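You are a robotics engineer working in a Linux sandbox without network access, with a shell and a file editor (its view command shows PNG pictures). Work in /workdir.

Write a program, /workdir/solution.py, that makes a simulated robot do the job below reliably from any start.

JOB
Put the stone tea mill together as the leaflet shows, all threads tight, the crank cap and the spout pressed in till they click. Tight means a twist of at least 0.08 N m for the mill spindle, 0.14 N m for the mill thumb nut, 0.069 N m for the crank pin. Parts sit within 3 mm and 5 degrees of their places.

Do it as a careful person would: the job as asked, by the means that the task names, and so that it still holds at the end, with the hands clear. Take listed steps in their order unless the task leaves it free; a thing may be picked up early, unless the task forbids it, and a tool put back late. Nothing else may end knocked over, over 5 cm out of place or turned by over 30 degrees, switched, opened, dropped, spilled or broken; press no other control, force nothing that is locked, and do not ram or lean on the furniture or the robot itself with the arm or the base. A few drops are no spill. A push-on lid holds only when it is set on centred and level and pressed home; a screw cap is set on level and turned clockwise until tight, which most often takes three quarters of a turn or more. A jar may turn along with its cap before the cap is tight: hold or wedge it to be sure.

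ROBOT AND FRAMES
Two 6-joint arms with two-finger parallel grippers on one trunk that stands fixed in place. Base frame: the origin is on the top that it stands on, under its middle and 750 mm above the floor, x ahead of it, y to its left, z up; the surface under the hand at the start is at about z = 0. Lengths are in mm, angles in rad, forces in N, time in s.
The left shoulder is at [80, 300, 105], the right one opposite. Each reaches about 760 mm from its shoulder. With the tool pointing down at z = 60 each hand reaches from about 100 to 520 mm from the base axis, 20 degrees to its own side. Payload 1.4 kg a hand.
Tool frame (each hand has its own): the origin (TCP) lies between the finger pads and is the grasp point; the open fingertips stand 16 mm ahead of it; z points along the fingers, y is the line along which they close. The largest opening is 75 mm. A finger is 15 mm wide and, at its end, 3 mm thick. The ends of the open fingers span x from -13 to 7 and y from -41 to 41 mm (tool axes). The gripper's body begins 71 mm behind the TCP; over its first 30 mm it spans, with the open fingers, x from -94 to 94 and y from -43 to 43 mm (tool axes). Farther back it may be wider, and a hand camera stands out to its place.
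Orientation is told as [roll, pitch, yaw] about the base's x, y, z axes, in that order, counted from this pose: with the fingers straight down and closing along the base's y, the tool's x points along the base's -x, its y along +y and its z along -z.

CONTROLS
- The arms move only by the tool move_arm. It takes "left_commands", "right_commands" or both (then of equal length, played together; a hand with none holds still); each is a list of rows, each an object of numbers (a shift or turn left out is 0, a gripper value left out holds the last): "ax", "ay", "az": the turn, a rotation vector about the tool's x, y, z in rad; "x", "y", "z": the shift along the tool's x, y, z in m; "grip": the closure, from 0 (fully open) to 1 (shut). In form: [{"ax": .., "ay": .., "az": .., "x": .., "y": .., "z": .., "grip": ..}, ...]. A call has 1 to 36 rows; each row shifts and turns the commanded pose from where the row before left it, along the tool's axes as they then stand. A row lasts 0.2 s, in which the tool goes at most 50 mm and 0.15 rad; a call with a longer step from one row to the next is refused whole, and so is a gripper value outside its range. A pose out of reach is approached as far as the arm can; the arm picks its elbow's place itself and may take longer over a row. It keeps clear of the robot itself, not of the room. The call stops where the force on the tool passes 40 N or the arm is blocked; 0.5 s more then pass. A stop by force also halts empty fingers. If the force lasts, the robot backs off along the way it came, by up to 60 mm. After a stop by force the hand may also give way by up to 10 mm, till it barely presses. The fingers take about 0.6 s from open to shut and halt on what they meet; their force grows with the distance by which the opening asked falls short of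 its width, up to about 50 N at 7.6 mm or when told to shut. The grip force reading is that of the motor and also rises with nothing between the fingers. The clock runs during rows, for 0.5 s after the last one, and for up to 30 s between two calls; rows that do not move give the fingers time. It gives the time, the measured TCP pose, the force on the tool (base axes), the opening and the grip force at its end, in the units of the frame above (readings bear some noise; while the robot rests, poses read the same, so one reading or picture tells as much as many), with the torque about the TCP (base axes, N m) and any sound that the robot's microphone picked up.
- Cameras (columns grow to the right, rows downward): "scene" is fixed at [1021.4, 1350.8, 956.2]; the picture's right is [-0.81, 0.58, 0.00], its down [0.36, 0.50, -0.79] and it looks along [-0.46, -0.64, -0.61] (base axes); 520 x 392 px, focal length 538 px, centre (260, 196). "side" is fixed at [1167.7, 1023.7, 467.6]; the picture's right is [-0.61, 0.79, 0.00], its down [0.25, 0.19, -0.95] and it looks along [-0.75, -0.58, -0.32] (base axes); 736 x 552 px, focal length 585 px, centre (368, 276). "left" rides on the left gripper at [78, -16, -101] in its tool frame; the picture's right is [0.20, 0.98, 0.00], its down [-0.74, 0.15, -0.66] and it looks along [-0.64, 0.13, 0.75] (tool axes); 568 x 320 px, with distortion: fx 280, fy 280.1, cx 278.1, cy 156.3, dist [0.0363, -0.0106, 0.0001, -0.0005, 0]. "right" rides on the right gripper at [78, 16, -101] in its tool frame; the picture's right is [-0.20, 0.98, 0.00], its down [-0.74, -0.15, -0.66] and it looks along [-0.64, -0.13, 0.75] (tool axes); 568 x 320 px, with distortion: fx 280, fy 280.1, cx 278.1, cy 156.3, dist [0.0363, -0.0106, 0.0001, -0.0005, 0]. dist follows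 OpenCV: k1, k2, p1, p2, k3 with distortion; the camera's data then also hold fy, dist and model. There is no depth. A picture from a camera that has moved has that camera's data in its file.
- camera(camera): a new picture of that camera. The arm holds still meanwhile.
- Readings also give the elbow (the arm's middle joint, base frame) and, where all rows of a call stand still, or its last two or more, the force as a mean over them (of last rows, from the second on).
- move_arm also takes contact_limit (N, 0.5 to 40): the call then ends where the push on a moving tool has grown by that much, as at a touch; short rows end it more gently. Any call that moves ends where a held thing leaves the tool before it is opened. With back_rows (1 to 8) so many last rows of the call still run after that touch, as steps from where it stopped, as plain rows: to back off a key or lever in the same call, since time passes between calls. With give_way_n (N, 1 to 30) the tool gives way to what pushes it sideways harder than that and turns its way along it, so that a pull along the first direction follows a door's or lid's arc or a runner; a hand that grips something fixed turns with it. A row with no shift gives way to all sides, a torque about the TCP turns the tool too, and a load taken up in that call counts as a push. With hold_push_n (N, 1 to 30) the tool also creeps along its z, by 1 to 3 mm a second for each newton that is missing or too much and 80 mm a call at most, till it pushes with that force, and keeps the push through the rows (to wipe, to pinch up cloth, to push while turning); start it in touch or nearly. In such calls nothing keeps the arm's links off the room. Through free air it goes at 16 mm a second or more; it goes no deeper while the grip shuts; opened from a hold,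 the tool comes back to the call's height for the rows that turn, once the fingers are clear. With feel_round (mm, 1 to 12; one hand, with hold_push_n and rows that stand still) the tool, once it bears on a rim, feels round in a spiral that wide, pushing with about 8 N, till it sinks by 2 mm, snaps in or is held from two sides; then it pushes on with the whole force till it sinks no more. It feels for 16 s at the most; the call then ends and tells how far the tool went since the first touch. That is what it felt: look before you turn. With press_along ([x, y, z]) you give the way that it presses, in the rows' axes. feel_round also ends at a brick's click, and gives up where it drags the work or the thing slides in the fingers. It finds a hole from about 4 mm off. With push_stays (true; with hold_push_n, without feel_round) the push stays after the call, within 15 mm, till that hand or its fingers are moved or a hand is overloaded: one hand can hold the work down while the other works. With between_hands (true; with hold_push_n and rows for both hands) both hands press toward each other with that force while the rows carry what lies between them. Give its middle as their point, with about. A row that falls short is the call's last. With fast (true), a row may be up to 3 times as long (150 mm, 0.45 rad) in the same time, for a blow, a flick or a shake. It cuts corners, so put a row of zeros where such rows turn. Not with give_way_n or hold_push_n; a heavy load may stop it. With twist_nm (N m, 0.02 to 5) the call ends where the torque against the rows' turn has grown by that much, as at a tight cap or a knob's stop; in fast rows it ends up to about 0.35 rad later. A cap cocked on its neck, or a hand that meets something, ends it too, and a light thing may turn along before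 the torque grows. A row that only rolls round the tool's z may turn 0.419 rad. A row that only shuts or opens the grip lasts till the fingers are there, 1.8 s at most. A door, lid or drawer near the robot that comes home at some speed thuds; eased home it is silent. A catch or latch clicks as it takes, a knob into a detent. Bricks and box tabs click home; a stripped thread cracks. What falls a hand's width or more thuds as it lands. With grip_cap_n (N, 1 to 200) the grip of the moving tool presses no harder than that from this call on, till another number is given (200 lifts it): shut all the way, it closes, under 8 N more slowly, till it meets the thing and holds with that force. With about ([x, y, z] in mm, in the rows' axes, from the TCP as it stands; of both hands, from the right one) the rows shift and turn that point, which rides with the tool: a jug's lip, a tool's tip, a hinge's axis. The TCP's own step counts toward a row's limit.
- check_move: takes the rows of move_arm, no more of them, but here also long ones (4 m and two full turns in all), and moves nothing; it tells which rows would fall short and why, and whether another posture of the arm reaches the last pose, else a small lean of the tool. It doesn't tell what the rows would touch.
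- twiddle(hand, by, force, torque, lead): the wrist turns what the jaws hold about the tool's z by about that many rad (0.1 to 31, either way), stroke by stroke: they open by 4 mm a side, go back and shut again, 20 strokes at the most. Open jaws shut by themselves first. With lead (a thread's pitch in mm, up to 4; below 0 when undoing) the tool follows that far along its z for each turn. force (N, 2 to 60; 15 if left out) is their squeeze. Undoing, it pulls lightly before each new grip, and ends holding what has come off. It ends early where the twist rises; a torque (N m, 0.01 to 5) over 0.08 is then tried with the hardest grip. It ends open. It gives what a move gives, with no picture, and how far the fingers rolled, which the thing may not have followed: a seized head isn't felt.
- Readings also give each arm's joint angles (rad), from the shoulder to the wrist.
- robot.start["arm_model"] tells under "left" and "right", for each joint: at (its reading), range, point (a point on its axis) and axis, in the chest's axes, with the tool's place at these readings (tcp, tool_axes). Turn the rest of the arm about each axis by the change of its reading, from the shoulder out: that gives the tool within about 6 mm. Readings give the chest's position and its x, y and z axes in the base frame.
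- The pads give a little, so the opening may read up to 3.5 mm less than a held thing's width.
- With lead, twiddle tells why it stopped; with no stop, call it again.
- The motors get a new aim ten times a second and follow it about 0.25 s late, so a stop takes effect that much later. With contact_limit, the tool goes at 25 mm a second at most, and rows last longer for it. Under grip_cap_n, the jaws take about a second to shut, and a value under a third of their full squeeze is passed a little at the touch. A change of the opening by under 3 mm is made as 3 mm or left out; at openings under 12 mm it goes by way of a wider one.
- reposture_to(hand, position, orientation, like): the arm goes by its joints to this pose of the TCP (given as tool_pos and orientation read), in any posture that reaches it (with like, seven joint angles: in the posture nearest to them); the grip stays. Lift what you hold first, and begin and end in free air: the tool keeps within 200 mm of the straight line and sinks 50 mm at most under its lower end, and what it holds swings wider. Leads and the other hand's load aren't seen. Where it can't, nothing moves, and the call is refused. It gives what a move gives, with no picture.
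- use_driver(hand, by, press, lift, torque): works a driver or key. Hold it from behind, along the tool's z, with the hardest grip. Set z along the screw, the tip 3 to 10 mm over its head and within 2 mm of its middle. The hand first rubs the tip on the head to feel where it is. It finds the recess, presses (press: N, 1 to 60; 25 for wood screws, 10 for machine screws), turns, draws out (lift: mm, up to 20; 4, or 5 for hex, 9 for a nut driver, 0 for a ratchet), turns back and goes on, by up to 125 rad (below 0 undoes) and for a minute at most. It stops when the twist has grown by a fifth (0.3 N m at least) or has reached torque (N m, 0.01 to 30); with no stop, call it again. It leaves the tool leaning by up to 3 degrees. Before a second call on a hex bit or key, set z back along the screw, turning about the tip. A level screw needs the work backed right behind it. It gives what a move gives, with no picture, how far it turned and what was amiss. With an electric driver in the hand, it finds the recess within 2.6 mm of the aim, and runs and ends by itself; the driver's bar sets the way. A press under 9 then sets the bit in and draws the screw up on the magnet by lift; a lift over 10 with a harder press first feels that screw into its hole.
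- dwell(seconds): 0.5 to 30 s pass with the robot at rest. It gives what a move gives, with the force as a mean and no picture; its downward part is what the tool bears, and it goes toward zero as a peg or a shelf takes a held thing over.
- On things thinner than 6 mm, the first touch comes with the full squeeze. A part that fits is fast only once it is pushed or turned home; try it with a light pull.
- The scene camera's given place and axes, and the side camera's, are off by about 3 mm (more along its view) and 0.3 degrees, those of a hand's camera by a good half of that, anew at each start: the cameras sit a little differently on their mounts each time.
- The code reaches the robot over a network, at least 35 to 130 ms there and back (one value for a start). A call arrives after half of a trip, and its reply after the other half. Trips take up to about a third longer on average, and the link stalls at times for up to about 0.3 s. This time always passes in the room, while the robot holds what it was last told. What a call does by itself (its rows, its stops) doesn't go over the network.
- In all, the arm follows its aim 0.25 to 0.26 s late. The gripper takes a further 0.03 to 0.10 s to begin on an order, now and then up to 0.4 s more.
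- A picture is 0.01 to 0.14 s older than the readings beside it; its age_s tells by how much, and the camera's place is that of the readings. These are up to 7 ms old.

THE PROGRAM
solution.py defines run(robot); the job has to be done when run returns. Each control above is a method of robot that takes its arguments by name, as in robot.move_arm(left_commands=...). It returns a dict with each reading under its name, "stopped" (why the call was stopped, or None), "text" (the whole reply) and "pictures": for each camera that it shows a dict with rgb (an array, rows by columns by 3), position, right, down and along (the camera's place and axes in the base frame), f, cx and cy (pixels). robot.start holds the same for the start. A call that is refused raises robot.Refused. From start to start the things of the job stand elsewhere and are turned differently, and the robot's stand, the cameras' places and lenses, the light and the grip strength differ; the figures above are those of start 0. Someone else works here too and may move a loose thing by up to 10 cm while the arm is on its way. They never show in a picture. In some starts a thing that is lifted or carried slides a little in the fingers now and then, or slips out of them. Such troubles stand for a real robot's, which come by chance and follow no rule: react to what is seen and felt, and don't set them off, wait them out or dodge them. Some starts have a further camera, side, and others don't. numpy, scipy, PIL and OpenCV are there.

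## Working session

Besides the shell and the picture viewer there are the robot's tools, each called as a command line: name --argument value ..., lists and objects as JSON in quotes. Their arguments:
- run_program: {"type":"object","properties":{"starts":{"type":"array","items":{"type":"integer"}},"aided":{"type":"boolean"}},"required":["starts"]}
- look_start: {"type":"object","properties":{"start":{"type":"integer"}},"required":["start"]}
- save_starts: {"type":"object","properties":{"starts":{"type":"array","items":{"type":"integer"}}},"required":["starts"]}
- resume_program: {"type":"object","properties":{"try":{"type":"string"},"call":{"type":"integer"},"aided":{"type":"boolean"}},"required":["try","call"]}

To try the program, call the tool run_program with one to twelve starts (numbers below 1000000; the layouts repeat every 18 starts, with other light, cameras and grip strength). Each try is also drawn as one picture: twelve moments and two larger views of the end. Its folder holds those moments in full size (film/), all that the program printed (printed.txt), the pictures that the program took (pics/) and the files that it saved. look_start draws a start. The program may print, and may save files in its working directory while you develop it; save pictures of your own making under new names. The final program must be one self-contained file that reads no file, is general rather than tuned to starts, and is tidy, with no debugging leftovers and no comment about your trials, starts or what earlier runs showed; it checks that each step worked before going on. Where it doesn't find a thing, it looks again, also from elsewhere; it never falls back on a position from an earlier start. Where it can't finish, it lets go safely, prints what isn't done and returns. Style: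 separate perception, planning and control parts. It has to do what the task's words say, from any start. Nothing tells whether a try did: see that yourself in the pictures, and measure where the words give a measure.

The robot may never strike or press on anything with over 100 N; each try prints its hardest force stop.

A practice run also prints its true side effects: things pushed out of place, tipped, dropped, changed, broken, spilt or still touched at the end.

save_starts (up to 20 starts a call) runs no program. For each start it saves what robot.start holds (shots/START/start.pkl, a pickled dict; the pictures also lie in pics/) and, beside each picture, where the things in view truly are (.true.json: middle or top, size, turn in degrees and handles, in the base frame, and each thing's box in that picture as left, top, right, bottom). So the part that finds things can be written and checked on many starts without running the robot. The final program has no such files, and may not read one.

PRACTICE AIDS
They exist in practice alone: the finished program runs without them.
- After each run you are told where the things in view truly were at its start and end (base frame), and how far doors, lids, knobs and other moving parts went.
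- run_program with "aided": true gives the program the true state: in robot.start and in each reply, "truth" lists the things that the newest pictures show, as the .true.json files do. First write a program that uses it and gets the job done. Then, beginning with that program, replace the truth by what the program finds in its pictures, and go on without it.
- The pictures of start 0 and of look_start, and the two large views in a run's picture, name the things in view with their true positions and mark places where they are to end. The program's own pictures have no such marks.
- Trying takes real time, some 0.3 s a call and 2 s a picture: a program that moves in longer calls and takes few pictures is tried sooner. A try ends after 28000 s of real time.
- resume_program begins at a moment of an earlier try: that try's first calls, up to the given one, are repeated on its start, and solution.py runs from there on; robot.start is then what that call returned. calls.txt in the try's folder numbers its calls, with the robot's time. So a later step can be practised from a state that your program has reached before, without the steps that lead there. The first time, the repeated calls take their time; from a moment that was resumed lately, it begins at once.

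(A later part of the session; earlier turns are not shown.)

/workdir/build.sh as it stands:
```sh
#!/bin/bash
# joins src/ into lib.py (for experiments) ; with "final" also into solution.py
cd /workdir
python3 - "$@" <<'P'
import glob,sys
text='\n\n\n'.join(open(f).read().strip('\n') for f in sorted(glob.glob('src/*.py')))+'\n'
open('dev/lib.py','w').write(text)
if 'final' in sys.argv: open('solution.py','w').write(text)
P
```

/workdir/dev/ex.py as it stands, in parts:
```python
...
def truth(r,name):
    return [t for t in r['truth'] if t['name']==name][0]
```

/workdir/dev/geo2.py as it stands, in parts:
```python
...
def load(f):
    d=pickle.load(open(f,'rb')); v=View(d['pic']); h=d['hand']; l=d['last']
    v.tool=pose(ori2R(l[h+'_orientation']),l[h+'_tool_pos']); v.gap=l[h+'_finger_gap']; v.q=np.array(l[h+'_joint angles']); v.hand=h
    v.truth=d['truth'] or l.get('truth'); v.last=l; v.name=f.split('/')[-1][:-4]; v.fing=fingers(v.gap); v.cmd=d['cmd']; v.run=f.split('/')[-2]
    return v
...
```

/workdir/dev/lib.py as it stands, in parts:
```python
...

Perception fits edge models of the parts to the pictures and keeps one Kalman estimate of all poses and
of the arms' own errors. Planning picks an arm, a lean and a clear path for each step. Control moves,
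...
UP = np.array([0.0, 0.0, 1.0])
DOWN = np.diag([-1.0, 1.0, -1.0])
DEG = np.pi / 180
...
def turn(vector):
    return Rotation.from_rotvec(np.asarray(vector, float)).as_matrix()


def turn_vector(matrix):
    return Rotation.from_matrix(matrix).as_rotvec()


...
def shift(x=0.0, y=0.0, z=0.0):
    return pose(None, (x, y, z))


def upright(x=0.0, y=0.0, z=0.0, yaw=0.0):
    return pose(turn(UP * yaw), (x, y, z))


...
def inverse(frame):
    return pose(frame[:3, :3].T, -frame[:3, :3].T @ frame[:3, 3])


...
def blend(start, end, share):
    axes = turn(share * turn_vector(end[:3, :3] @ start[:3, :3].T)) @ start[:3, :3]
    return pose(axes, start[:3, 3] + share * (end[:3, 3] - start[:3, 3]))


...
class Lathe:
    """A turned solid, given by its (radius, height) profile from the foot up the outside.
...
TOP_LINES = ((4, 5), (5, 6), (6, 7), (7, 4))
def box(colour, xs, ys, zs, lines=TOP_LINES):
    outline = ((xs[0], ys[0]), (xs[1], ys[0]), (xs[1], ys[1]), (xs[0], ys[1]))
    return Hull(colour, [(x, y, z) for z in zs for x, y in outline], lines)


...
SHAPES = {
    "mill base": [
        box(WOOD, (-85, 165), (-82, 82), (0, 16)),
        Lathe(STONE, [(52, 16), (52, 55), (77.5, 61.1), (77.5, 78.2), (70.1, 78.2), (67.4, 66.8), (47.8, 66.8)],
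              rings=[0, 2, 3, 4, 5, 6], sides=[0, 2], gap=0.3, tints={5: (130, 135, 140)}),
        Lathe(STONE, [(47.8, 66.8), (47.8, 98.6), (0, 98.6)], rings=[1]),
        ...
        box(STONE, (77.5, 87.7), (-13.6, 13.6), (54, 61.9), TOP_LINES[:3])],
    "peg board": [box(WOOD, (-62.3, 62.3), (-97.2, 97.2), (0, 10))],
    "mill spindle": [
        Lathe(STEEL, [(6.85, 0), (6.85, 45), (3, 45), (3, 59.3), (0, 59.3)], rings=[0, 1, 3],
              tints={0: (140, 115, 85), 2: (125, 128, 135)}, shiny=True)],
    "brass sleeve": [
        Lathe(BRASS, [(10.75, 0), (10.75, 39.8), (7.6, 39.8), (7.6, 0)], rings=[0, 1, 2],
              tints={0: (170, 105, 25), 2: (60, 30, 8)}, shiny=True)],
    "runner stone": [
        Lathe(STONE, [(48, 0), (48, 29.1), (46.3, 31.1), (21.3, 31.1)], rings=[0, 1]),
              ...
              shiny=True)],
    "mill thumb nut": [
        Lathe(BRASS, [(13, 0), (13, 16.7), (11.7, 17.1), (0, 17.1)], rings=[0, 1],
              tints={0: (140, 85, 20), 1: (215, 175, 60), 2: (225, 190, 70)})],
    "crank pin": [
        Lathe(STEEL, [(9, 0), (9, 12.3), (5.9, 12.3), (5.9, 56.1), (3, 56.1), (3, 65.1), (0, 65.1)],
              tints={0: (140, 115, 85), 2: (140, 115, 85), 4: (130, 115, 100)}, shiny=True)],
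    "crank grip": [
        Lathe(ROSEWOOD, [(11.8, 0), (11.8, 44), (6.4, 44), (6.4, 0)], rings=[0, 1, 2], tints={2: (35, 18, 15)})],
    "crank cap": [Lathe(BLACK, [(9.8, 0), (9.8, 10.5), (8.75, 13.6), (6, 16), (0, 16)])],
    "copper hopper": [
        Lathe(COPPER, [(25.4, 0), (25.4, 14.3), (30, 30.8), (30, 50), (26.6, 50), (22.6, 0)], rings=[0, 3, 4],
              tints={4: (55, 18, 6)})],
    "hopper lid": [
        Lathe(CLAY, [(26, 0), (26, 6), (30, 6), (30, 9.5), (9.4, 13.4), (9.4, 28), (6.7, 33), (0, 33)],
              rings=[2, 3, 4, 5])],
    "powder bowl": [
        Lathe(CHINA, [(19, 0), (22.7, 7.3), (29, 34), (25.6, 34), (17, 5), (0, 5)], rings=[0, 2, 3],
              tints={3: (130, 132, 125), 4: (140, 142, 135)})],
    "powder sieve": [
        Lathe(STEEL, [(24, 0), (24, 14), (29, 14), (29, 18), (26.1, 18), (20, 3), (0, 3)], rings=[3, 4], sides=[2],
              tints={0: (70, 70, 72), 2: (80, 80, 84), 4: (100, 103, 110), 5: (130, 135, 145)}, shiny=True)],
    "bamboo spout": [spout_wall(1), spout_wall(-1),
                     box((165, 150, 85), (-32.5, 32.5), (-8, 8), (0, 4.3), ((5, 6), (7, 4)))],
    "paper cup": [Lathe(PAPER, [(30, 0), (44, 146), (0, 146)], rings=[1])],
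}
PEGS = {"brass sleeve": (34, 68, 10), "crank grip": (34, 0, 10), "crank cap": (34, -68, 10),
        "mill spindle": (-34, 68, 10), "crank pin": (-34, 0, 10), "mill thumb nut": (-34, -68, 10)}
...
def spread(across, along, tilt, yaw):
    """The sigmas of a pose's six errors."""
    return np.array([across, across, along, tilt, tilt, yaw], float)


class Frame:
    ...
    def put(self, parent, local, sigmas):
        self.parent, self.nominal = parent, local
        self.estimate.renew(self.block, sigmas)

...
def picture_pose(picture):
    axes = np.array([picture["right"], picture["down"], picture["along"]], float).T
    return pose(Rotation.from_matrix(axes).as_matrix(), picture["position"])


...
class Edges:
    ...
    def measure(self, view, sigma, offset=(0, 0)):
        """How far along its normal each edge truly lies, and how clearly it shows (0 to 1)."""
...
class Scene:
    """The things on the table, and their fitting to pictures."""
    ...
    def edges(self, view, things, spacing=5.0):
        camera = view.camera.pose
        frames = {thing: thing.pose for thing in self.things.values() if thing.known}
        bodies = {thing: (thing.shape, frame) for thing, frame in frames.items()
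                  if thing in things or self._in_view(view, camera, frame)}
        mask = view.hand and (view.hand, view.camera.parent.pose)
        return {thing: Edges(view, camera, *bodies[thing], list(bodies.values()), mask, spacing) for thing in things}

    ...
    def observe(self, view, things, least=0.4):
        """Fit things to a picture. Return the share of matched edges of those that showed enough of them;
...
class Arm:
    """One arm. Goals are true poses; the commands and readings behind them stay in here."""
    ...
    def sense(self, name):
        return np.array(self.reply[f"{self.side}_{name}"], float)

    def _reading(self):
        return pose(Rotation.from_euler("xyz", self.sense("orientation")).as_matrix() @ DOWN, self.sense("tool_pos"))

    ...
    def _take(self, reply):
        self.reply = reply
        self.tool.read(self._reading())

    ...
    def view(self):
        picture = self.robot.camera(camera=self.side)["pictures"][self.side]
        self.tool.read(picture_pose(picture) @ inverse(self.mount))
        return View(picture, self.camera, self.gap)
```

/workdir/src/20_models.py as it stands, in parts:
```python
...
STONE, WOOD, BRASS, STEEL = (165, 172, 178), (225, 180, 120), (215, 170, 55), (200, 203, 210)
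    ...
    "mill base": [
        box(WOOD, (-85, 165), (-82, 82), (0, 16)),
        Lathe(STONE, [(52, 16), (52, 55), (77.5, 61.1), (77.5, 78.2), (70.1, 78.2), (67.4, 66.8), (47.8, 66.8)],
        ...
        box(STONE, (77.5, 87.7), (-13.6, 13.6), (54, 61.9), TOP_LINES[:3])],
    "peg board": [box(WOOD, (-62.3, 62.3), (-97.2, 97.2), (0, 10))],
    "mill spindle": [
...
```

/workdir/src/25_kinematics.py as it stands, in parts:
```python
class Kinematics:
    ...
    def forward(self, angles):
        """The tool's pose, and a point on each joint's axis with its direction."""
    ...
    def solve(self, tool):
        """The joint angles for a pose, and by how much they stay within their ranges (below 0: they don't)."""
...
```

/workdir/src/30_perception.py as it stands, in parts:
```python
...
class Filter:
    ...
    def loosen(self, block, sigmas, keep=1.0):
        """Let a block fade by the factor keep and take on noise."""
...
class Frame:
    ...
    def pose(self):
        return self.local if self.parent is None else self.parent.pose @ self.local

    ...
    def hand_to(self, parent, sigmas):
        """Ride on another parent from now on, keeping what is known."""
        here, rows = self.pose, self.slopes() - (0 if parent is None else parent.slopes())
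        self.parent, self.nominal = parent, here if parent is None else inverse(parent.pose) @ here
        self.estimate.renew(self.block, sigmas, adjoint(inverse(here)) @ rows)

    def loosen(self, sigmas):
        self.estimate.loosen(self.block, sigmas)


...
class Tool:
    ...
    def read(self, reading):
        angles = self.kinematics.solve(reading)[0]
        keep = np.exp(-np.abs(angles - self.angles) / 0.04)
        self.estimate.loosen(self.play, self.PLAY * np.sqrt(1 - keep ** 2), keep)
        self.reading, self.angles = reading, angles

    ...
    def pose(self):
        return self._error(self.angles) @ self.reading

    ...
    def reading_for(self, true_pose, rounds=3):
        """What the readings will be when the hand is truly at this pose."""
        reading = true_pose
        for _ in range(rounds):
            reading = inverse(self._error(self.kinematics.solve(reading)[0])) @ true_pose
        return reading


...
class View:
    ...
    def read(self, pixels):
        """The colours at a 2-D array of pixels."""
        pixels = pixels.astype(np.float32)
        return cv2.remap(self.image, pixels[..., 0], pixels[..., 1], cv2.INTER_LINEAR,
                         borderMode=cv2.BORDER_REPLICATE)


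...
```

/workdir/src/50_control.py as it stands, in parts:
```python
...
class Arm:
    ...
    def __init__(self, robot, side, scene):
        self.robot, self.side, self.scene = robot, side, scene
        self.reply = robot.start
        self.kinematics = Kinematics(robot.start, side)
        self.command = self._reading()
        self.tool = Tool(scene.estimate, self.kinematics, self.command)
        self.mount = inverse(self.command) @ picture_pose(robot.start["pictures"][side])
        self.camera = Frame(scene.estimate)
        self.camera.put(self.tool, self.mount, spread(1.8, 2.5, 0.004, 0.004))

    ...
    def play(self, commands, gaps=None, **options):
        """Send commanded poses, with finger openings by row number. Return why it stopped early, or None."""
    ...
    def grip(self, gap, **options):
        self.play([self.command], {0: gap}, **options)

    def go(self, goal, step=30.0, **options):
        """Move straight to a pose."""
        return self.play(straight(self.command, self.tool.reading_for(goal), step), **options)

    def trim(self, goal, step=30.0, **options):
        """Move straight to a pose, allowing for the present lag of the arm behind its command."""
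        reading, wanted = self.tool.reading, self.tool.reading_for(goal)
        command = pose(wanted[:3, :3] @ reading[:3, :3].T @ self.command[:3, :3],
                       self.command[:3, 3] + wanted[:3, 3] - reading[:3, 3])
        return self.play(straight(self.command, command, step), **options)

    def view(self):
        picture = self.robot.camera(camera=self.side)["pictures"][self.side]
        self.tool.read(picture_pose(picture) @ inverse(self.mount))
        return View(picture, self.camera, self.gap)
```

```bash
cd /workdir; cat > dev/dv.py <<'E'
"""dev helpers around lib"""
import sys,pickle,glob,json,time,re,os
from lib import *
np.set_printoptions(precision=2,suppress=True,linewidth=170)
def nat(s): return [int(t) if t.isdigit() else t for t in re.split(r'(\d+)',s)]
HEIGHT={'mill base':110,'peg board':20,'mill spindle':59.3,'brass sleeve':40,'runner stone':46,'mill thumb nut':17,'crank pin':65,'crank grip':44,'crank cap':16,'copper hopper':50,'hopper lid':33,'powder bowl':34,'powder sieve':18,'bamboo spout':18,'paper cup':146}
def true_pose(t):
    T=upright(*t['centre'],np.radians(t['yaw']))@shift(z=-HEIGHT[t['name']]/2)
    return T@shift({'mill base':-40,'runner stone':22.5}.get(t['name'],0))
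def shot_truth(k):
    T={}
    for f in glob.glob(f'/workdir/shots/{k}/pics/*.true.json'):
        for t in json.load(open(f))['things']: T[t['name']]=t
    return T
def seed(scene,truth,sig=1.0,noise=0,rng=None):
    for n,t in truth.items():
        if n in SHAPES and n not in PEGS:
            T=true_pose(t); T[2,3]=0
            if noise: T[:2,3]+=rng.normal(0,noise,2)
            scene[n].put(None,T,spread(max(sig,noise),.3,.002,.015 if n in('mill base','peg board','runner stone','bamboo spout') else 0))
    for n,p in PEGS.items(): scene[n].put(scene['peg board'],shift(*p),spread(.4,.1,.005,0))
def overlay(scene,view,things=None,scale=2,label='',gamma=.8,crop=None):
    things=things or [t for t in scene.things.values() if t.known]
    im=cv2.resize((255*(view.rgb[:,:,::-1]/255.)**gamma).astype(np.uint8),None,fx=scale,fy=scale,interpolation=cv2.INTER_CUBIC)
    for t,e in scene.edges(view,things).items():
        if len(e)==0: continue
        m,c=e.measure(view,.45)
        for u,ok in zip(e.pixels,(c>0)&(np.abs(m)<.9)):
            cv2.circle(im,tuple(np.round(((u+.5)*scale-.5)*16).astype(int).tolist()),13,(0,255,0) if ok else (0,0,255),-1,cv2.LINE_AA,4)
    if crop: im=im[int(crop[1]*scale):int(crop[3]*scale),int(crop[0]*scale):int(crop[2]*scale)].copy()
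    cv2.putText(im,label,(4,16),0,.5,(0,255,255),1); return im
def tile(ims,cols):
    h=max(i.shape[0] for i in ims);w=max(i.shape[1] for i in ims)
    ims=[cv2.copyMakeBorder(i,0,h-i.shape[0],0,w-i.shape[1],0) for i in ims]
    while len(ims)%cols: ims.append(np.zeros_like(ims[0]))
    return np.vstack([np.hstack(ims[i:i+cols]) for i in range(0,len(ims),cols)])
class Fake:
    def __init__(s,k): s.start=pickle.load(open(f'/workdir/shots/{k}/start.pkl','rb'))
    def camera(s,camera): return {'pictures':{camera:s.pic}}
def short(sh): return ' '.join('%s=%.2f'%(t.name.split()[-1],v) for t,v in sh.items())
def dpose(A,B):
    D=inverse(A)@B; return np.r_[D[:3,3],turn_vector(D[:3,:3])/DEG]
E
cat > tmp/t2.py <<'E'
import sys; sys.path.insert(0,'dev')
from dv import *
for run,k in (('005_start1',1),('005_start5',5),('004_start1',1)):
    F=sorted(glob.glob(f'runs/{run}/*.pkl'),key=os.path.getmtime); r=Fake(k); sc=Scene(); arms={h:Arm(r,h,sc) for h in('left','right')}
    seed(sc,shot_truth(k),noise=5,rng=np.random.default_rng(1)); M=[]; ims=[]
    for f in F:
        d=pickle.load(open(f,'rb')); a=arms[d['hand']]; a._take(d['last']); r.pic=d['pic']
        if r.pic['rgb'].shape[0]!=320: continue
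        M.append((inverse(a._reading())@picture_pose(r.pic))[:3,3])
        v=a.view(); T0=a.pose; t=time.time()
        sh=sc.observe(v,[t for t in sc.things.values() if t.known])
        print(os.path.basename(f),'%.2fs'%(time.time()-t),dpose(T0,a.pose),short(sh)); ims.append(overlay(sc,v,scale=1,label=f))
    print(np.abs(M).mean(0),np.abs(M).std(0))
    for n,t in shot_truth(k).items():
        if n in SHAPES: print(n,(sc[n].pose-true_pose(t))[:3,3],end='; ')
    print(); cv2.imwrite(f'tmp/{run}.png',tile(ims[:15],3))
E
python3 tmp/t2.py
```

```text
fingR0.pkl 0.07s [0. 0. 0. 0. 0. 0.] 
fingR2.pkl 0.06s [0. 0. 0. 0. 0. 0.] 
fingR4.pkl 0.07s [0. 0. 0. 0. 0. 0.] 
fingR6.pkl 0.08s [0. 0. 0. 0. 0. 0.] 
fingR8.pkl 0.08s [0. 0. 0. 0. 0. 0.] 
fingR10.pkl 0.07s [0. 0. 0. 0. 0. 0.] 
mill0.pkl 0.48s [ 6.58 -3.63  4.9  -0.41  3.    1.64] base=0.92 board=1.00 spindle=0.71 sleeve=0.74 pin=0.86 grip=0.86 hopper=0.94
mill1.pkl 0.44s [ 0.38  2.04 -0.39  0.07 -0.12  0.28] base=0.96 board=1.00 spindle=0.78 sleeve=0.83 pin=0.81 grip=1.00 hopper=0.82 lid=0.67
mill2.pkl 0.51s [ 1.32 -2.29 -0.19  0.21  0.1   0.48] base=0.96 board=1.00 sleeve=0.95 nut=0.68 pin=0.74 grip=0.98 cap=0.81 hopper=0.92 sieve=0.73
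mill3.pkl 0.29s [ 1.14 -0.58 -0.89 -0.17  0.01 -0.03] base=0.93 board=1.00 sleeve=0.90 lid=0.85
mill4.pkl 0.45s [ 0.26  0.59 -0.05 -0.07 -0.   -0.03] base=0.90 board=1.00 spindle=0.62 sleeve=0.78 pin=0.55 grip=0.95 hopper=0.85
mill5.pkl 0.21s [ 0.38 -0.3   0.36 -0.    0.02 -0.08] base=0.99 hopper=0.78 lid=0.71
mill6.pkl 0.19s [-0.06 -0.81 -0.41 -0.01 -0.01  0.19] base=0.97 board=1.00 spindle=0.83 sleeve=0.83 pin=0.82
mill7.pkl 0.43s [-0.26 -0.07  0.22 -0.01 -0.01 -0.02] base=0.92 board=1.00 nut=0.73 pin=0.83 grip=0.93 cap=0.84 sieve=0.69
mill8.pkl 0.33s [ 0.18  0.56 -0.1  -0.05 -0.04 -0.07] base=0.91 board=1.00 spindle=0.67 sleeve=0.75 grip=1.00 hopper=0.78
mill9.pkl 0.25s [ 0.03 -0.83 -0.04  0.06 -0.04  0.2 ] base=0.96 board=1.00 spindle=0.71 sleeve=0.97 hopper=0.96 lid=0.76
mill10.pkl 0.17s [ 0.17  0.62  0.18 -0.    0.03 -0.04] base=0.95 board=1.00 spindle=0.76 sleeve=0.85 hopper=0.81
mill11.pkl 0.42s [ 0.32 -0.4  -0.48  0.05 -0.18  0.16] base=0.93 board=1.00 spindle=0.70 sleeve=0.79 nut=0.88 pin=0.72 grip=0.90 sieve=0.76
mill12.pkl 0.41s [-0.08  0.82  0.45 -0.11  0.03 -0.19] base=0.96 board=1.00 spindle=1.00 sleeve=0.94 pin=0.68 grip=0.94 hopper=0.85
mill13.pkl 0.26s [-0.92 -0.95 -0.21  0.05 -0.08 -0.17] base=0.95 stone=1.00 hopper=0.75
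mill14.pkl 0.38s [ 0.07 -0.63  0.16  0.07  0.    0.08] base=0.92 board=1.00 nut=0.86 pin=0.62 grip=0.91 sieve=0.72
mill15.pkl 0.41s [ 0.15 -0.05  0.06 -0.   -0.08  0.15] base=0.96 board=1.00 spindle=0.75 sleeve=0.83 pin=0.69 cap=0.81 bowl=0.86
mill16.pkl 0.47s [-0.14 -0.35  0.2   0.06 -0.02 -0.08] base=0.96 board=1.00 sleeve=0.86 nut=0.86 pin=0.69 grip=0.97 cap=0.81 sieve=0.68
mill17.pkl 0.44s [ 0.49  0.08  0.2   0.12 -0.01 -0.16] base=0.96 board=1.00 spindle=0.80 sleeve=0.95 stone=1.00 grip=0.95 lid=0.82
mill18.pkl 0.36s [ 0.31 -0.    0.24  0.    0.11  0.11] base=0.94 board=1.00 spindle=0.77 sleeve=0.79 pin=0.63 grip=1.00
mill19.pkl 0.24s [-0.02  0.04  0.38 -0.    0.02 -0.07] base=0.94 sleeve=0.86 lid=0.79
mill20.pkl 0.31s [-0.01 -0.75  0.34  0.11  0.03  0.15] base=0.99 board=1.00 spindle=0.76 sleeve=0.89 pin=0.66 cup=1.00
mill21.pkl 0.32s [ 0.47  0.8  -0.12 -0.1   0.06 -0.13] base=0.95 board=1.00 spindle=0.63 sleeve=0.88 hopper=0.81
peg22.pkl 0.34s [ 1.1  -5.1  -3.47  0.18 -1.16 -0.39] base=0.85 board=0.97 spindle=0.79 sleeve=0.94
peg23.pkl 0.43s [-2.19  0.8   2.67 -0.22 -0.12 -0.49] base=0.89 board=0.93 spindle=0.88 sleeve=1.00 pin=0.88 grip=0.96 spout=0.83
peg24.pkl 0.53s [ 0.52  1.27  0.91 -0.08  0.1   0.14] base=0.90 board=1.00 spindle=0.87 sleeve=0.94 stone=0.74 pin=0.88 grip=0.94 hopper=0.58 spout=0.72
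peg25.pkl 0.22s [-1.02  0.36  0.54  0.17 -0.08  0.18] board=1.00 spindle=0.87 pin=0.92 sieve=0.94 cup=1.00
peg26.pkl 0.42s [-0.34  0.11 -0.08 -0.06 -0.05  0.  ] base=0.93 board=0.94 spindle=0.80 sleeve=0.80 pin=0.85 grip=1.00 lid=0.78
peg27.pkl 0.40s [ 0.16  0.33  0.54 -0.04  0.07 -0.27] base=0.88 board=1.00 spindle=0.90 sleeve=0.98 pin=0.84 grip=0.93
peg28.pkl 0.38s [ 0.08 -0.2   0.4   0.    0.05 -0.05] base=0.90 board=0.98 spindle=0.88 sleeve=0.98 pin=0.78 grip=0.95
peg29.pkl 0.47s [ 0.12 -0.24 -0.32 -0.09 -0.01  0.19] base=0.93 board=1.00 spindle=0.87 sleeve=0.92 stone=0.77 pin=0.88 grip=0.95 hopper=0.57 spout=0.78
peg30.pkl 0.33s [ 0.35 -0.7  -0.03  0.06  0.09  0.01] base=0.87 board=1.00 spindle=0.85 sleeve=1.00 lid=0.79
peg31.pkl 0.51s [-0.5   0.56 -0.01 -0.13 -0.11 -0.18] base=0.90 board=0.89 spindle=0.84 sleeve=0.77 stone=1.00 pin=0.87 grip=0.94 lid=0.75 spout=0.94
peg32.pkl 0.39s [ 0.4   0.16 -0.17  0.02  0.06 -0.21] base=0.94 board=1.00 spindle=0.87 sleeve=0.98 grip=0.92 spout=0.79
peg33.pkl 0.51s [-0.44 -0.45  0.04  0.03 -0.15 -0.21] base=0.85 board=1.00 spindle=0.90 sleeve=0.92 nut=0.60 pin=0.93 grip=0.98 cap=0.82 bowl=0.91
millL34.pkl 0.25s [ 0.09 -0.03  1.6  -0.    0.19  0.  ] base=0.96 stone=1.00 hopper=0.79
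millL35.pkl 0.33s [-0.19 -0.32  0.43 -0.01  0.02 -0.08] base=0.94 stone=0.86 hopper=0.74 lid=0.77 spout=0.94
millL36.pkl 0.25s [ 0.08 -0.62 -0.05  0.01  0.03  0.2 ] base=0.96 stone=0.86 hopper=0.65 lid=0.80
millL37.pkl 0.30s [ 0.83  0.08  0.61  0.06  0.17 -0.09] base=0.91 stone=0.85 hopper=0.80 lid=0.78 spout=0.91
millL38.pkl 0.21s [-0.25 -0.93 -0.05 -0.   -0.02  0.15] base=0.99 stone=0.81 hopper=0.73
millL39.pkl 0.26s [ 0.64  0.07 -0.15  0.04  0.01 -0.14] base=0.88 stone=0.90 hopper=0.65
millL40.pkl 0.22s [ 0.15  0.26  0.02  0.03  0.01 -0.02] base=0.91 stone=0.83 hopper=0.66
millL41.pkl 0.18s [-0.21 -0.2   0.1  -0.   -0.05  0.07] base=0.93 hopper=0.75 lid=0.79
millL42.pkl 0.27s [ 0.09  0.72  0.   -0.05  0.02 -0.16] base=0.93 stone=0.84 hopper=0.72 lid=0.80
millL43.pkl 0.19s [ 0.45 -0.42 -0.37  0.05  0.03  0.16] base=0.97 hopper=0.69 lid=0.79
[ 78.08  16.57 100.46] [0.52 0.43 0.23]
mill base [-0.48  1.71  1.12]; brass sleeve [-0.47  1.21 -0.65]; runner stone [-1.28  0.45 -0.44]; crank grip [-0.57  1.07 -0.46]; copper hopper [-0.8   0.73 -0.63]; hopper lid [-0.06 -1.49  0.03]; powder bowl [ 0.12  2.38 -0.02]; powder sieve [-0.    1.21  0.2 ]; mill spindle [-0.65  1.32 -0.75]; mill thumb nut [-0.61  1.53  0.21]; crank pin [-0.59  1.19 -1.01]; crank cap [-0.54  2.41 -0.36]; bamboo spout [-0.98  1.69 -0.31]; peg board [-0.09  1.21 -0.41]; paper cup [ 0.87 -1.8  -0.02]; 
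mill0.pkl 0.42s [-0.92 -0.96  1.69  1.38  0.92 -1.72] base=0.95 stone=1.00 lid=0.85 spout=0.88
mill1.pkl 0.47s [-0.4  -0.37 -0.04 -0.19 -0.19 -0.08] base=0.95 board=1.00 stone=1.00 grip=0.93 cap=0.81 lid=0.88 spout=0.77
mill2.pkl 0.36s [ 1.06 -1.75 -0.62  0.16  0.03  0.53] base=0.96 stone=0.88 hopper=0.96 lid=0.79 spout=0.77
mill3.pkl 0.34s [-0.05  1.04  0.38 -0.14  0.02  0.05] base=0.96 stone=1.00 hopper=0.97 lid=0.85 spout=0.82
mill4.pkl 0.32s [ 1.59 -0.88 -0.4  -0.02  0.15  0.05] base=0.96 stone=0.85 hopper=0.98 lid=0.81 spout=0.78
mill5.pkl 0.33s [ 0.49  0.49  0.41 -0.05 -0.09 -0.13] base=0.94 board=1.00 stone=0.85 cap=0.79 spout=0.64
mill6.pkl 0.31s [ 0.01 -1.42 -0.63  0.09 -0.15  0.3 ] base=0.99 stone=0.88 hopper=0.97 lid=0.76 spout=0.83
mill7.pkl 0.19s [-0.2   1.82  0.29 -0.12  0.05 -0.11] base=0.96 stone=0.86 lid=0.78 spout=0.85
mill8.pkl 0.26s [-0.49  0.03 -0.17 -0.04 -0.05 -0.13] base=0.92 stone=0.88 lid=0.75 spout=0.86
mill9.pkl 0.27s [ 0.69 -0.52 -0.11  0.08  0.02  0.24] base=0.94 stone=1.00 lid=0.71
mill10.pkl 0.35s [-0.32  0.25 -0.24  0.01 -0.01 -0.15] base=0.89 stone=0.89 hopper=0.96 lid=0.83 spout=0.79
mill11.pkl 0.39s [ 0.34  0.45 -0.25  0.03 -0.05 -0.17] base=0.94 board=1.00 spindle=0.90 sleeve=0.85 pin=0.93 grip=0.98 spout=0.78
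mill12.pkl 0.30s [ 0.3  -0.63 -1.04 -0.12 -0.11  0.36] base=0.93 stone=0.85 hopper=0.96 lid=0.78 spout=0.80
mill13.pkl 0.25s [ 0.17  0.34 -0.09  0.    0.04 -0.05] base=0.96 lid=0.85 spout=0.86
mill14.pkl 0.32s [ 0.08 -0.99  0.69  0.1   0.14  0.08] base=0.97 stone=1.00 hopper=0.95 lid=0.85 spout=0.82
mill15.pkl 0.20s [ 0.38 -0.26 -0.36  0.05  0.06  0.16] base=0.96
mill16.pkl 0.18s [-0.05  0.53 -0.12 -0.09 -0.02 -0.12] base=0.94 board=1.00 lid=0.87 spout=0.71
mill17.pkl 0.28s [-0.67 -0.75  0.13  0.08 -0.19  0.15] base=0.91 board=1.00 sleeve=0.90 stone=0.77 pin=0.94 grip=1.00 spout=0.63
mill18.pkl 0.16s [-0.11 -0.9   0.04  0.11 -0.03  0.23] base=0.98 stone=0.88 hopper=0.99 lid=0.81 spout=0.94
mill19.pkl 0.13s [ 0.14 -0.29  0.1   0.01 -0.07  0.25] base=0.97 stone=0.89 lid=0.87
mill20.pkl 0.13s [ 0.16 -0.3   0.01  0.08  0.04 -0.06] base=0.93 stone=0.87 hopper=0.95 spout=0.79
mill21.pkl 0.36s [ 0.34  0.3   0.42  0.09  0.01 -0.21] base=0.93 board=1.00 sleeve=0.91 stone=0.88 nut=0.82 pin=0.95 grip=0.98 cap=0.93 lid=0.77 spout=0.75
peg22.pkl 0.36s [-0.47 -0.76 -0.52 -0.28 -0.04  0.08] base=0.93 board=1.00 sleeve=0.92 stone=0.85 pin=0.95 grip=0.96 cap=0.84 bowl=0.85 spout=0.93
peg23.pkl 0.33s [ 0.32  1.35  0.32 -0.15  0.11 -0.26] base=0.94 board=1.00 sleeve=0.89 nut=0.79 pin=0.88 grip=0.98 cap=0.87 bowl=0.91 sieve=0.95 spout=0.74
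peg24.pkl 0.54s [-0.3  -1.21  0.14  0.01 -0.01  0.24] base=0.89 board=1.00 stone=0.79 nut=0.79 pin=0.89 grip=0.98 cap=0.84 bowl=0.86 spout=0.81
peg25.pkl 0.34s [ 0.43  0.24  0.25  0.06  0.08 -0.1 ] base=0.85 board=1.00 nut=0.77 pin=0.86 cap=0.81 bowl=0.92 spout=0.84
peg26.pkl 0.42s [-0.07 -0.43 -0.09 -0.07  0.01  0.33] base=0.94 board=1.00 nut=0.93 pin=0.88 grip=0.98 cap=0.88 bowl=0.89
peg27.pkl 0.35s [ 0.14 -0.89 -0.15  0.08  0.02  0.05] base=0.94 board=1.00 stone=0.83 grip=1.00 cap=0.78 spout=0.85
peg28.pkl 0.39s [ 0.15  1.14  0.06 -0.22  0.01 -0.14] base=0.94 board=1.00 nut=0.81 pin=0.86 grip=0.96 cap=0.94 bowl=0.92
peg29.pkl 0.27s [ 0.28  0.08 -0.09 -0.02  0.01 -0.13] board=1.00 nut=0.74 pin=0.91 cap=0.78 bowl=0.82 sieve=0.97
peg30.pkl 0.38s [-0.01 -0.57  0.23 -0.02  0.01  0.25] base=0.90 board=1.00 stone=0.90 nut=0.79 grip=0.98 cap=0.77 bowl=0.91
peg31.pkl 0.55s [ 0.27 -0.05 -0.2  -0.01 -0.02  0.12] base=1.00 board=1.00 spindle=0.85 sleeve=0.98 nut=0.77 pin=0.88 grip=0.97 cap=0.84 spout=0.93
peg32.pkl 0.46s [ 0.08  0.4  -0.11 -0.03 -0.01 -0.21] base=0.94 board=1.00 stone=0.79 nut=0.79 pin=0.83 grip=0.98 cap=0.84 bowl=0.92 spout=0.88
peg33.pkl 0.45s [ 0.35 -0.52 -0.22  0.01  0.05  0.19] base=0.93 board=1.00 sleeve=0.90 grip=0.96 cap=0.88 lid=0.74 spout=0.88
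fingL0.pkl 0.21s [ 0.22 -0.6   0.01  0.1   0.05 -0.04] stone=0.81 hopper=0.94 lid=0.85
fingL2.pkl 0.15s [-0.04  0.21 -0.01 -0.02  0.01 -0.04] stone=0.86 hopper=0.97 lid=0.79
fingL4.pkl 0.15s [ 0.11  0.18  0.06 -0.02  0.04 -0.02] stone=0.80 hopper=0.97 lid=0.81
fingL6.pkl 0.16s [-0.02  0.12 -0.04 -0.01  0.   -0.02] stone=0.80 hopper=0.94 lid=0.79
fingL8.pkl 0.16s [ 0.03 -0.15 -0.01  0.02  0.01  0.02] stone=0.80 hopper=0.96 lid=0.79
fingL10.pkl 0.16s [ 0.02  0.1  -0.03 -0.01  0.01 -0.03] stone=0.80 hopper=0.94 lid=0.79
[ 78.35  16.22 100.56] [0.42 0.58 0.25]
mill base [-0.19 -0.17  0.91]; brass sleeve [-0.14 -0.21 -0.24]; runner stone [ 0.38  1.21 -1.17]; crank grip [-0.01 -0.15 -0.39]; copper hopper [ 0.09 -0.18 -0.39]; hopper lid [0.1  1.87 0.47]; powder bowl [ 0.31 -0.22  0.17]; powder sieve [-0.32 -0.62  0.06]; mill spindle [-0.1  -0.24 -0.58]; mill thumb nut [-0.33 -0.13  0.04]; crank pin [-0.05 -0.2  -0.76]; crank cap [ 0.02 -0.13 -0.34]; bamboo spout [-0.36 -0.59 -0.21]; paper cup [-2.41  2.99  0.  ]; peg board [-0.24 -0.22 -0.34]; 
leaf0.pkl 0.08s [0. 0. 0. 0. 0. 0.] 
leaf1.pkl 0.12s [ 6.05 -0.84  4.27  0.26  1.39  0.04] hopper=1.00
leaf2.pkl 0.08s [0. 0. 0. 0. 0. 0.] 
leaf3.pkl 0.08s [0. 0. 0. 0. 0. 0.] 
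leaf4.pkl 0.05s [0. 0. 0. 0. 0. 0.] 
leaf5.pkl 0.05s [0. 0. 0. 0. 0. 0.] 
leaf6.pkl 0.05s [0. 0. 0. 0. 0. 0.] 
mill0.pkl 0.41s [ 2.82 -3.45  0.56 -0.19  1.69  2.14] base=0.97 board=1.00 spindle=0.70 sleeve=0.85 nut=0.81 pin=0.71 grip=0.98 hopper=0.80 sieve=1.00
mill1.pkl 0.30s [-0.51 -0.59  0.24  0.09 -0.07  0.18] base=0.93 board=1.00 pin=0.72 grip=0.89 cap=0.75 hopper=0.84
mill2.pkl 0.26s [-0.27 -0.85  0.53  0.04 -0.13  0.14] base=0.92 board=1.00 spindle=1.00 sleeve=0.83 pin=0.85 grip=0.91
mill3.pkl 0.26s [-0.96 -1.64 -0.29 -0.06  0.02 -0.22] base=0.95 stone=0.84
mill4.pkl 0.44s [-0.5   1.49  0.14 -0.04 -0.02 -0.04] base=0.93 board=1.00 spindle=0.74 sleeve=0.90 cap=0.94 spout=0.83
mill5.pkl 0.20s [ 0.19  0.02 -0.24 -0.09  0.01 -0.24] base=0.93 spout=0.82
mill6.pkl 0.37s [ 0.37  1.57 -0.21 -0.09 -0.06 -0.01] base=0.91 board=1.00 spindle=1.00 sleeve=0.82 hopper=0.80 lid=0.72
mill7.pkl 0.21s [ 0.13  0.98 -0.38 -0.19  0.01 -0.23] base=0.97 stone=0.89 lid=0.74
mill8.pkl 0.12s [ 0.27  0.28 -0.   -0.02  0.02  0.15] base=0.94 spout=0.92
run0.pkl 0.15s [-0.36  0.03  0.4  -0.17 -0.27  0.26] base=1.00 stone=0.88
run1.pkl 0.18s [-0.32  0.17 -0.28 -0.04 -0.04 -0.08] base=1.00 stone=0.85
run2.pkl 0.19s [-0.1  -0.78  0.2   0.13 -0.05  0.08] base=0.90 stone=0.86 hopper=1.00
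run3.pkl 0.17s [-0.06  0.69 -0.4  -0.04 -0.04 -0.09] base=1.00 stone=0.91 spout=0.93
run4.pkl 0.28s [-0.01 -0.18  0.33 -0.02 -0.09  0.23] base=1.00 stone=0.82 hopper=1.00 lid=0.61
run5.pkl 0.42s [-0.43 -0.44 -0.82  0.09  0.09 -0.1 ] base=0.75 stone=0.73 grip=0.64 hopper=0.78 spout=0.63
run6.pkl 0.59s [-0.03 -1.25  0.51  0.22  0.01 -0.19] base=0.82 board=0.97 stone=0.76 nut=0.43 pin=0.82 grip=0.61 cap=0.53 bowl=0.43 sieve=0.83 spout=0.73
lid0.pkl 0.25s [-0.14  0.8   0.17 -0.05  0.11 -0.08] base=0.88 spout=0.96
lid1.pkl 0.18s [ 0.35 -0.08  0.2  -0.08  0.03  0.12] hopper=0.90 lid=0.65
hop0.pkl 0.15s [ 0.41  0.25  0.45  0.01  0.11 -0.02] hopper=0.96 lid=0.71
hop1.pkl 0.20s [ 0.93  0.34  0.32 -0.11  0.02  0.11] base=0.96 hopper=0.92
hop2.pkl 0.20s [ 0.34  0.06 -0.1  -0.05  0.06 -0.2 ] base=1.00 hopper=0.95 lid=0.67
hop3.pkl 0.15s [ 0.41 -1.28  0.24  0.11  0.07  0.24] hopper=0.86 lid=0.85
spout0.pkl 0.23s [ 0.51 -0.08  0.16 -0.01  0.09  0.  ] base=0.98 stone=0.94 spout=0.83
spout1.pkl 0.22s [ 0.36  0.06  0.19 -0.06  0.06  0.  ] base=0.96 stone=0.75 spout=0.80
spout2.pkl 0.26s [-0.07 -0.15 -0.3   0.04 -0.02 -0.1 ] base=0.81 stone=0.60 spout=0.84
peg0.pkl 0.43s [ 0.87 -4.67  0.65 -0.02 -1.17 -0.69] base=0.89 board=1.00 spindle=0.78 sleeve=0.98 pin=0.93 grip=0.94
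peg1.pkl 0.18s [ 0.08  0.87  0.31 -0.07 -0.12  0.27] base=0.78 board=1.00 spindle=0.87 sleeve=1.00 grip=0.82
peg2.pkl 0.17s [ 0.61  0.95 -0.56 -0.11  0.02 -0.03] base=0.77 board=0.98 spindle=0.83 sleeve=0.94
peg3.pkl 0.18s [-0.62  0.11  1.98  0.01  0.16 -0.11] base=0.84 board=1.00 spindle=0.85 sleeve=0.87
peg4.pkl 0.32s [ 0.52 -0.2  -0.08  0.    0.06  0.1 ] base=0.73 board=1.00 spindle=0.87 sleeve=0.98 pin=0.89 grip=0.97 cap=0.73
peg5.pkl 0.22s [ 0.63 -0.82  0.76  0.2   0.04  0.07] base=0.71 board=0.91 spindle=0.84 sleeve=0.80 pin=0.93 grip=0.92
peg6.pkl 0.28s [-0.03  0.41  0.5  -0.08  0.09 -0.12] base=0.95 board=1.00 spindle=0.88 sleeve=0.97 pin=0.88 grip=0.91 spout=0.78
peg7.pkl 0.51s [ 0.31  0.07  0.31 -0.03 -0.    0.01] base=1.00 board=0.99 sleeve=0.90 nut=0.53 pin=0.97 grip=0.95 cap=0.79 bowl=1.00 sieve=1.00
peg8.pkl 0.45s [ 1.12  0.59  0.47 -0.03  0.16 -0.09] base=0.78 board=1.00 spindle=0.89 nut=0.81 pin=0.88 grip=1.00 cap=0.78
peg9.pkl 0.36s [ 0.17 -0.15  0.19 -0.    0.04  0.18] board=1.00 nut=0.66 grip=1.00 cap=0.82 bowl=0.83 sieve=0.95
peg10.pkl 0.39s [-0.15  0.76  0.28 -0.11  0.04 -0.15] board=1.00 spindle=0.75 nut=0.53 pin=0.86 cap=0.74 bowl=1.00
bowl0.pkl 0.30s [ 0.72 -0.3   0.3  -0.06  0.12 -0.08] base=0.90 board=1.00 nut=0.68 grip=0.84 cap=0.78 bowl=0.97
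bowl1.pkl 0.27s [ 0.35  0.19  0.25  0.01  0.14 -0.01] base=1.00 board=1.00 nut=0.56 grip=0.83 cap=0.83 bowl=0.91
bowl2.pkl 0.40s [-0.03  0.09  0.05 -0.04 -0.01 -0.05] base=0.83 board=1.00 nut=0.55 grip=0.80 cap=0.86 bowl=0.81
sieve0.pkl 0.30s [-0.1  -0.49 -0.04  0.13 -0.11  0.12] base=0.92 board=0.98 spindle=0.96 nut=0.68 grip=0.93 cap=0.74 sieve=1.00 cup=1.00
sieve1.pkl 0.17s [-0.27  0.1  -0.07  0.01 -0.14 -0.08] board=1.00 nut=0.72 cap=0.75 sieve=0.99
[ 77.93  16.44 100.39] [0.54 0.39 0.21]
mill base [-0.35  1.6   0.88]; brass sleeve [-0.18  1.12 -0.78]; runner stone [-1.84  1.01 -0.43]; crank grip [-0.12  1.07 -0.61]; copper hopper [-1.36  0.79 -0.71]; hopper lid [-1.2  -0.23  0.39]; powder bowl [0.42 2.33 0.03]; powder sieve [0.18 1.12 0.17]; mill spindle [-0.43  1.23 -0.84]; mill thumb nut [-0.32  2.2   0.15]; crank pin [-0.38  1.23 -0.88]; crank cap [-0.33  2.24 -0.43]; bamboo spout [-1.31  1.6  -0.31]; peg board [ 0.11  1.28 -0.51]; paper cup [-0.01 -1.31  0.  ]; 
```

```bash
cd /workdir; cat > tmp/t3.py <<'E'
import sys; sys.path.insert(0,'dev')
from dv import *
np.set_printoptions(precision=3)
for run,k in (('005_start1',1),('005_start5',5),('004_start1',1)):
    F=sorted(glob.glob(f'runs/{run}/*.pkl'),key=os.path.getmtime); r=Fake(k); sc=Scene(); arms={h:Arm(r,h,sc) for h in('left','right')}
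    A=[];B=[];C=[];Mo=[]
    for f in F:
        d=pickle.load(open(f,'rb')); a=arms[d['hand']]; a._take(d['last'])
        if d['hand']!=('left' if k==5 else 'right'): continue
        T1=a._reading(); T2=a.kinematics.forward(a.sense('joint angles')[[0,1,3,4,5,6]])[0]; T3=picture_pose(d['pic'])@inverse(a.mount)
        A.append(dpose(T1,T2));B.append(dpose(T1,T3));C.append(dpose(T2,T3)); Mo.append(inverse(T1)@picture_pose(d['pic']))
    a,b,c=[np.var(x,0) for x in (A,B,C)]
    print('tool',np.sqrt(np.abs(a+b-c)/2),'\njoints',np.sqrt(np.abs(a+c-b)/2),'\npic',np.sqrt(np.abs(b+c-a)/2)); print(np.mean(Mo,0)[:3].round(4).tolist(), np.mean(A,0))
M={h:[] for h in('left','right')}
for k in range(18):
    r=Fake(k); sc=Scene()
    for h in M: M[h].append(Arm(r,h,sc).mount)
    print(k,[(round(r.start['pictures'][h]['f'],1),round(r.start['pictures'][h]['cx'],1)) for h in M],end=' ')
for h in M: m=np.mean(M[h],0); print('\n',h,m[:3].round(4).tolist(),np.std([dpose(M[h][0],x) for x in M[h]],0))
E
python3 tmp/t3.py
```

```text
tool [0.127 0.235 0.039 0.037 0.034 0.038] 
joints [0.235 0.221 0.213 0.033 0.043 0.031] 
pic [0.324 0.187 0.214 0.061 0.032 0.046]
[[-0.2016, -0.7377, -0.6443, 77.7829], [0.9795, -0.152, -0.1324, 16.7251], [-0.0002, -0.6578, 0.7532, -100.4215]] [-0.068  0.16   0.101  0.019  0.003  0.009]
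tool [0.155 0.165 0.083 0.04  0.027 0.024] 
joints [0.161 0.267 0.155 0.027 0.055 0.04 ] 
pic [0.392 0.676 0.248 0.051 0.049 0.056]
[[0.2027, -0.7392, -0.6423, 78.3462], [0.9792, 0.1531, 0.1328, -16.2194], [0.0002, -0.6559, 0.7549, -100.5633]] [ 0.054  0.026  0.147 -0.016  0.018  0.024]
tool [0.111 0.213 0.058 0.055 0.041 0.014] 
joints [0.245 0.217 0.199 0.04  0.034 0.054] 
pic [0.435 0.361 0.195 0.081 0.071 0.067]
[[-0.2018, -0.7378, -0.6441, 77.6803], [0.9794, -0.1521, -0.1326, 16.5105], [-0.0001, -0.6576, 0.7533, -100.4573]] [-0.056  0.112 -0.053 -0.005  0.001 -0.018]
0 [(280.0, 278.1), (280.0, 278.1)] 1 [(280.0, 278.1), (280.0, 278.1)] 2 [(280.0, 278.1), (280.0, 278.1)] 3 [(280.0, 278.1), (280.0, 278.1)] 4 [(280.0, 278.1), (280.0, 278.1)] 5 [(280.0, 278.1), (280.0, 278.1)] 6 [(280.0, 278.1), (280.0, 278.1)] 7 [(280.0, 278.1), (280.0, 278.1)] 8 [(280.0, 278.1), (280.0, 278.1)] 9 [(280.0, 278.1), (280.0, 278.1)] 10 [(280.0, 278.1), (280.0, 278.1)] 11 [(280.0, 278.1), (280.0, 278.1)] 12 [(280.0, 278.1), (280.0, 278.1)] 13 [(280.0, 278.1), (280.0, 278.1)] 14 [(280.0, 278.1), (280.0, 278.1)] 15 [(280.0, 278.1), (280.0, 278.1)] 16 [(280.0, 278.1), (280.0, 278.1)] 17 [(280.0, 278.1), (280.0, 278.1)] 
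 left [[0.2028, -0.7385, -0.643, 77.8426], [0.9792, 0.1528, 0.1333, -16.0586], [-0.0002, -0.6567, 0.7542, -100.2816]] [0.505 0.418 0.337 0.084 0.057 0.066]

 right [[-0.2028, -0.7386, -0.6429, 77.754], [0.9792, -0.153, -0.1331, 16.2254], [-0.0, -0.6566, 0.7543, -100.5027]] [0.457 0.373 0.276 0.052 0.052 0.072]
```

```bash
cd /workdir; python3 - <<'E'
f='src/20_models.py'; s=open(f).read()
a=s.index('        box(WOOD, (-85, 165)'); b=s.index('    "peg board"')
s=s[:a]+'''        box(WOOD, (-85, 165), (-82, 82), (0, 17.4)),
        Lathe(STONE, [(52, 17.4), (52, 56), (77.5, 62.5), (77.5, 79.6), (70.1, 79.6), (67.4, 68.2), (47.8, 68.2)],
              rings=[0, 2, 3, 4, 5, 6], sides=[0, 2], gap=0.3, tints={5: (130, 135, 140)}),
        Lathe(STONE, [(47.8, 68.2), (47.8, 100), (0, 100)], rings=[1]),
        Lathe(STEEL, [(1.85, 100), (1.85, 110.2), (0, 110.2)], rings=[1], tints={1: (225, 228, 235)}, shiny=True),
        Lathe((175, 135, 85), [(21.3, 17.45), (0, 17.45)], at=(124, 0)),
        box(STONE, (77.5, 87.7), (-13.6, 13.6), (55, 63.3), TOP_LINES[:3])],
'''+s[b:]
open(f,'w').write(s)
f='src/30_perception.py'; s=open(f).read()
s=s.replace("keep = np.exp(-np.abs(angles - self.angles) / 0.04)","keep = 0.95 * np.exp(-np.abs(angles - self.angles) / 0.04)")
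open(f,'w').write(s)
f='src/50_control.py'; s=open(f).read()
s=s.replace('''        self.mount = inverse(self.command) @ picture_pose(robot.start["pictures"][side])
''','''        self.mount, self.pictures = inverse(self.command) @ picture_pose(robot.start["pictures"][side]), 1
''')
s=s.replace('''        self.tool.read(picture_pose(picture) @ inverse(self.mount))
''','''        self.pictures += 1
        self.mount = blend(self.mount, inverse(self._reading()) @ picture_pose(picture), 1 / self.pictures)
        self.tool.read(picture_pose(picture) @ inverse(self.mount))
''')
open(f,'w').write(s)
E
./build.sh
cat > dev/xp.py <<'E'
"""helpers for mechanical experiments (aided)"""
from dv import *
class Spy:
    """robot wrapper that remembers the truth"""
    def __init__(s,r): s.r=r; s.start=r.start; s.Refused=r.Refused; s.truth={}; s.note(r.start)
    def note(s,rep):
        for t in rep.get('truth') or []: s.truth[t['name']]=t
    def __getattr__(s,n):
        f=getattr(s.r,n)
        def call(**kw):
            rep=f(**kw); s.note(rep); return rep
        return call
class X:
    def __init__(s,robot,side,k):
        s.r=Spy(robot); s.n=0
        if 'arm_model' in robot.start and robot.start['t']==0:
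            s.sc=Scene(); s.a=Arm(s.r,side,s.sc); seed(s.sc,shot_truth(k))
    def save(s,name):
        r=s.a.robot; s.a.robot=None; rep=s.a.reply; s.a.reply={k:v for k,v in rep.items() if k!='pictures'}
        pickle.dump((s.sc,s.a),open(name+'.state','wb')); s.a.robot=r; print('SAVED',name,'t',rep['t'])
    def load(s,f):
        s.sc,s.a=pickle.load(open(f,'rb')); s.a.robot=s.r
    def hand(s,p,lean=0,roll=0):
        d=np.array(p[:2])-s.a.kinematics.base
        return pose(turn(UP*(np.arctan2(d[1],d[0])+roll*DEG))@turn([0,-lean*DEG,0])@DOWN,p)
    def joint(s,T,gap=None):
        K=s.a.kinematics; q0=K.solve(s.a.command)[0]; q1,m=K.solve(s.a.tool.reading_for(T))
        assert m>0,('unreachable',q1,m)
        n=2
        while True:
            P=[K.forward(q0+(q1-q0)*k/n)[0] for k in range(n+1)]
            if all(d<35 and a<.12 for d,a in map(separation,P,P[1:])): break
            n+=1
        why=s.a.play(P[1:],{0:gap} if gap else None); assert not why,why
    def look(s,tag,things=None,least=.4,quiet=False):
        v=s.a.view(); T0=s.a.pose; s.view=v
        things=[s.sc[n] for n in things] if things else [t for t in s.sc.things.values() if t.known]
        sh=s.sc.observe(v,things,least); s.n+=1
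        cv2.imwrite(f'v{s.n:03d}_{tag}.jpg',overlay(s.sc,v,things,label=tag))
        pickle.dump(dict(view=v,scene=s.sc),open(f'v{s.n:03d}_{tag}.pkl','wb'))
        if not quiet: print(' look',tag,dpose(T0,s.a.pose),short(sh))
        return sh
    def show(s,tag='',goal=None):
        a=s.a; lag=a.tool.reading[:3,3]-a.command[:3,3]
        print(tag,'t',a.reply['t'],'z %.1f'%a.pose[2,3],'lag',lag,'F',a.sense('ft_force'),'T',a.sense('ft_torque'),'gap',a.gap,a.sense('gripper_force'),a.reply['stopped'] or '',
              '' if goal is None else 'err %s %s'%((a.pose-goal)[:3,3],turn_vector(a.pose[:3,:3]@goal[:3,:3].T)/DEG),s.sound())
    def sound(s):
        return [l for l in s.a.reply['text'].split('\n') if re.search('sound|heard|click|thud|crack|microphone',l)] or ''
    def rel(s,name,to='mill base'):
        t=s.r.truth.get(name); T=inverse(s.sc[to].pose)@s.sc[name].pose
        print('   ',name,'in',to,T[:3,3],'axis',T[:2,2]/DEG,'| truth',t and (t['centre'],t['tilt'],t['yaw']))
    def pick(s,name,z,lean,roll=0,gap=45,force=30,lift=30,others=None):
        th=s.sc[name]; a=s.a
        G=lambda:s.hand(th.pose[:3,3]+z*UP,lean,roll)
        s.joint(G()@shift(z=-90),gap); s.look('hover',others)
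        a.go(G()@shift(z=-45)); s.look('near',others)
        a.trim(G()@shift(z=-10)); a.trim(G()); s.show('at',G()); s.look('at',others); a.trim(G()); s.show('at',G())
        a.grip(0,grip_cap_n=force); s.show('closed',G()); s.look('closed',others)
        th.hand_to(a.tool,spread(.3,.3,.01,0)); print('   local',dpose(inverse(G())@th.pose,th.local))
        a.trim(shift(z=lift)@a.pose,step=5); s.show('lifted'); th.loosen(spread(.3,.3,.01,0)); L=th.local; s.look('lifted',others); print('   slid',dpose(L,th.local))
    def goal(s,name,target):
        """hand pose that brings the held part to target (keeping its present yaw)"""
        th=s.sc[name]; now=th.pose; ax=np.cross(now[:3,2],target[:3,2])
        R=turn(ax)@now[:3,:3]
        return pose(R,target[:3,3])@inverse(th.local)
E
cat > solution.py <<'E'
import sys; sys.path.insert(0,'/workdir/dev')
from xp import *
def run(robot):
    x=X(robot,'left',0); a=x.a; sc=x.sc
    x.joint(x.hand([330,330,200],20)); x.look('a')
    x.joint(x.hand([240,420,200],15)); x.look('b')
    N='mill spindle'
    x.pick(N,36,0,0,gap=35,lift=40)
    a.go(shift(z=85)@a.pose)
    M=lambda z:sc['mill base'].pose@shift(z=z)
    x.joint(x.hand(M(125+36)[:3,3],0,0))
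    for z in (125,120,116,113):
        x.look(f'z{z}',[N,'mill base']); g=x.goal(N,M(z)); a.trim(g); x.show(f'z{z}',g); x.rel(N)
    x.save('above')
    x.look('z113',[N,'mill base']); x.rel(N)
    for z in (111,109,107,105,103):
        g=x.goal(N,M(z)); a.trim(g,step=1); x.show(f'z{z}',g); x.look(f'z{z}',[N,'mill base']); x.rel(N)
        if a.tool.reading[2,3]-a.command[2,3]>7: break
    x.save('on')
    for i in range(2):
        r=x.r.twiddle(hand='left',by=6.3,force=10,lead=1.0,torque=0.08); a._take(r); a.command=a.tool.reading
        print('\n'.join(l for l in r['text'].split('\n') if not l.startswith(('right','chest','truth'))))
        x.look('tw',['mill base']); x.rel(N)
E
```

```text
(no output)
```

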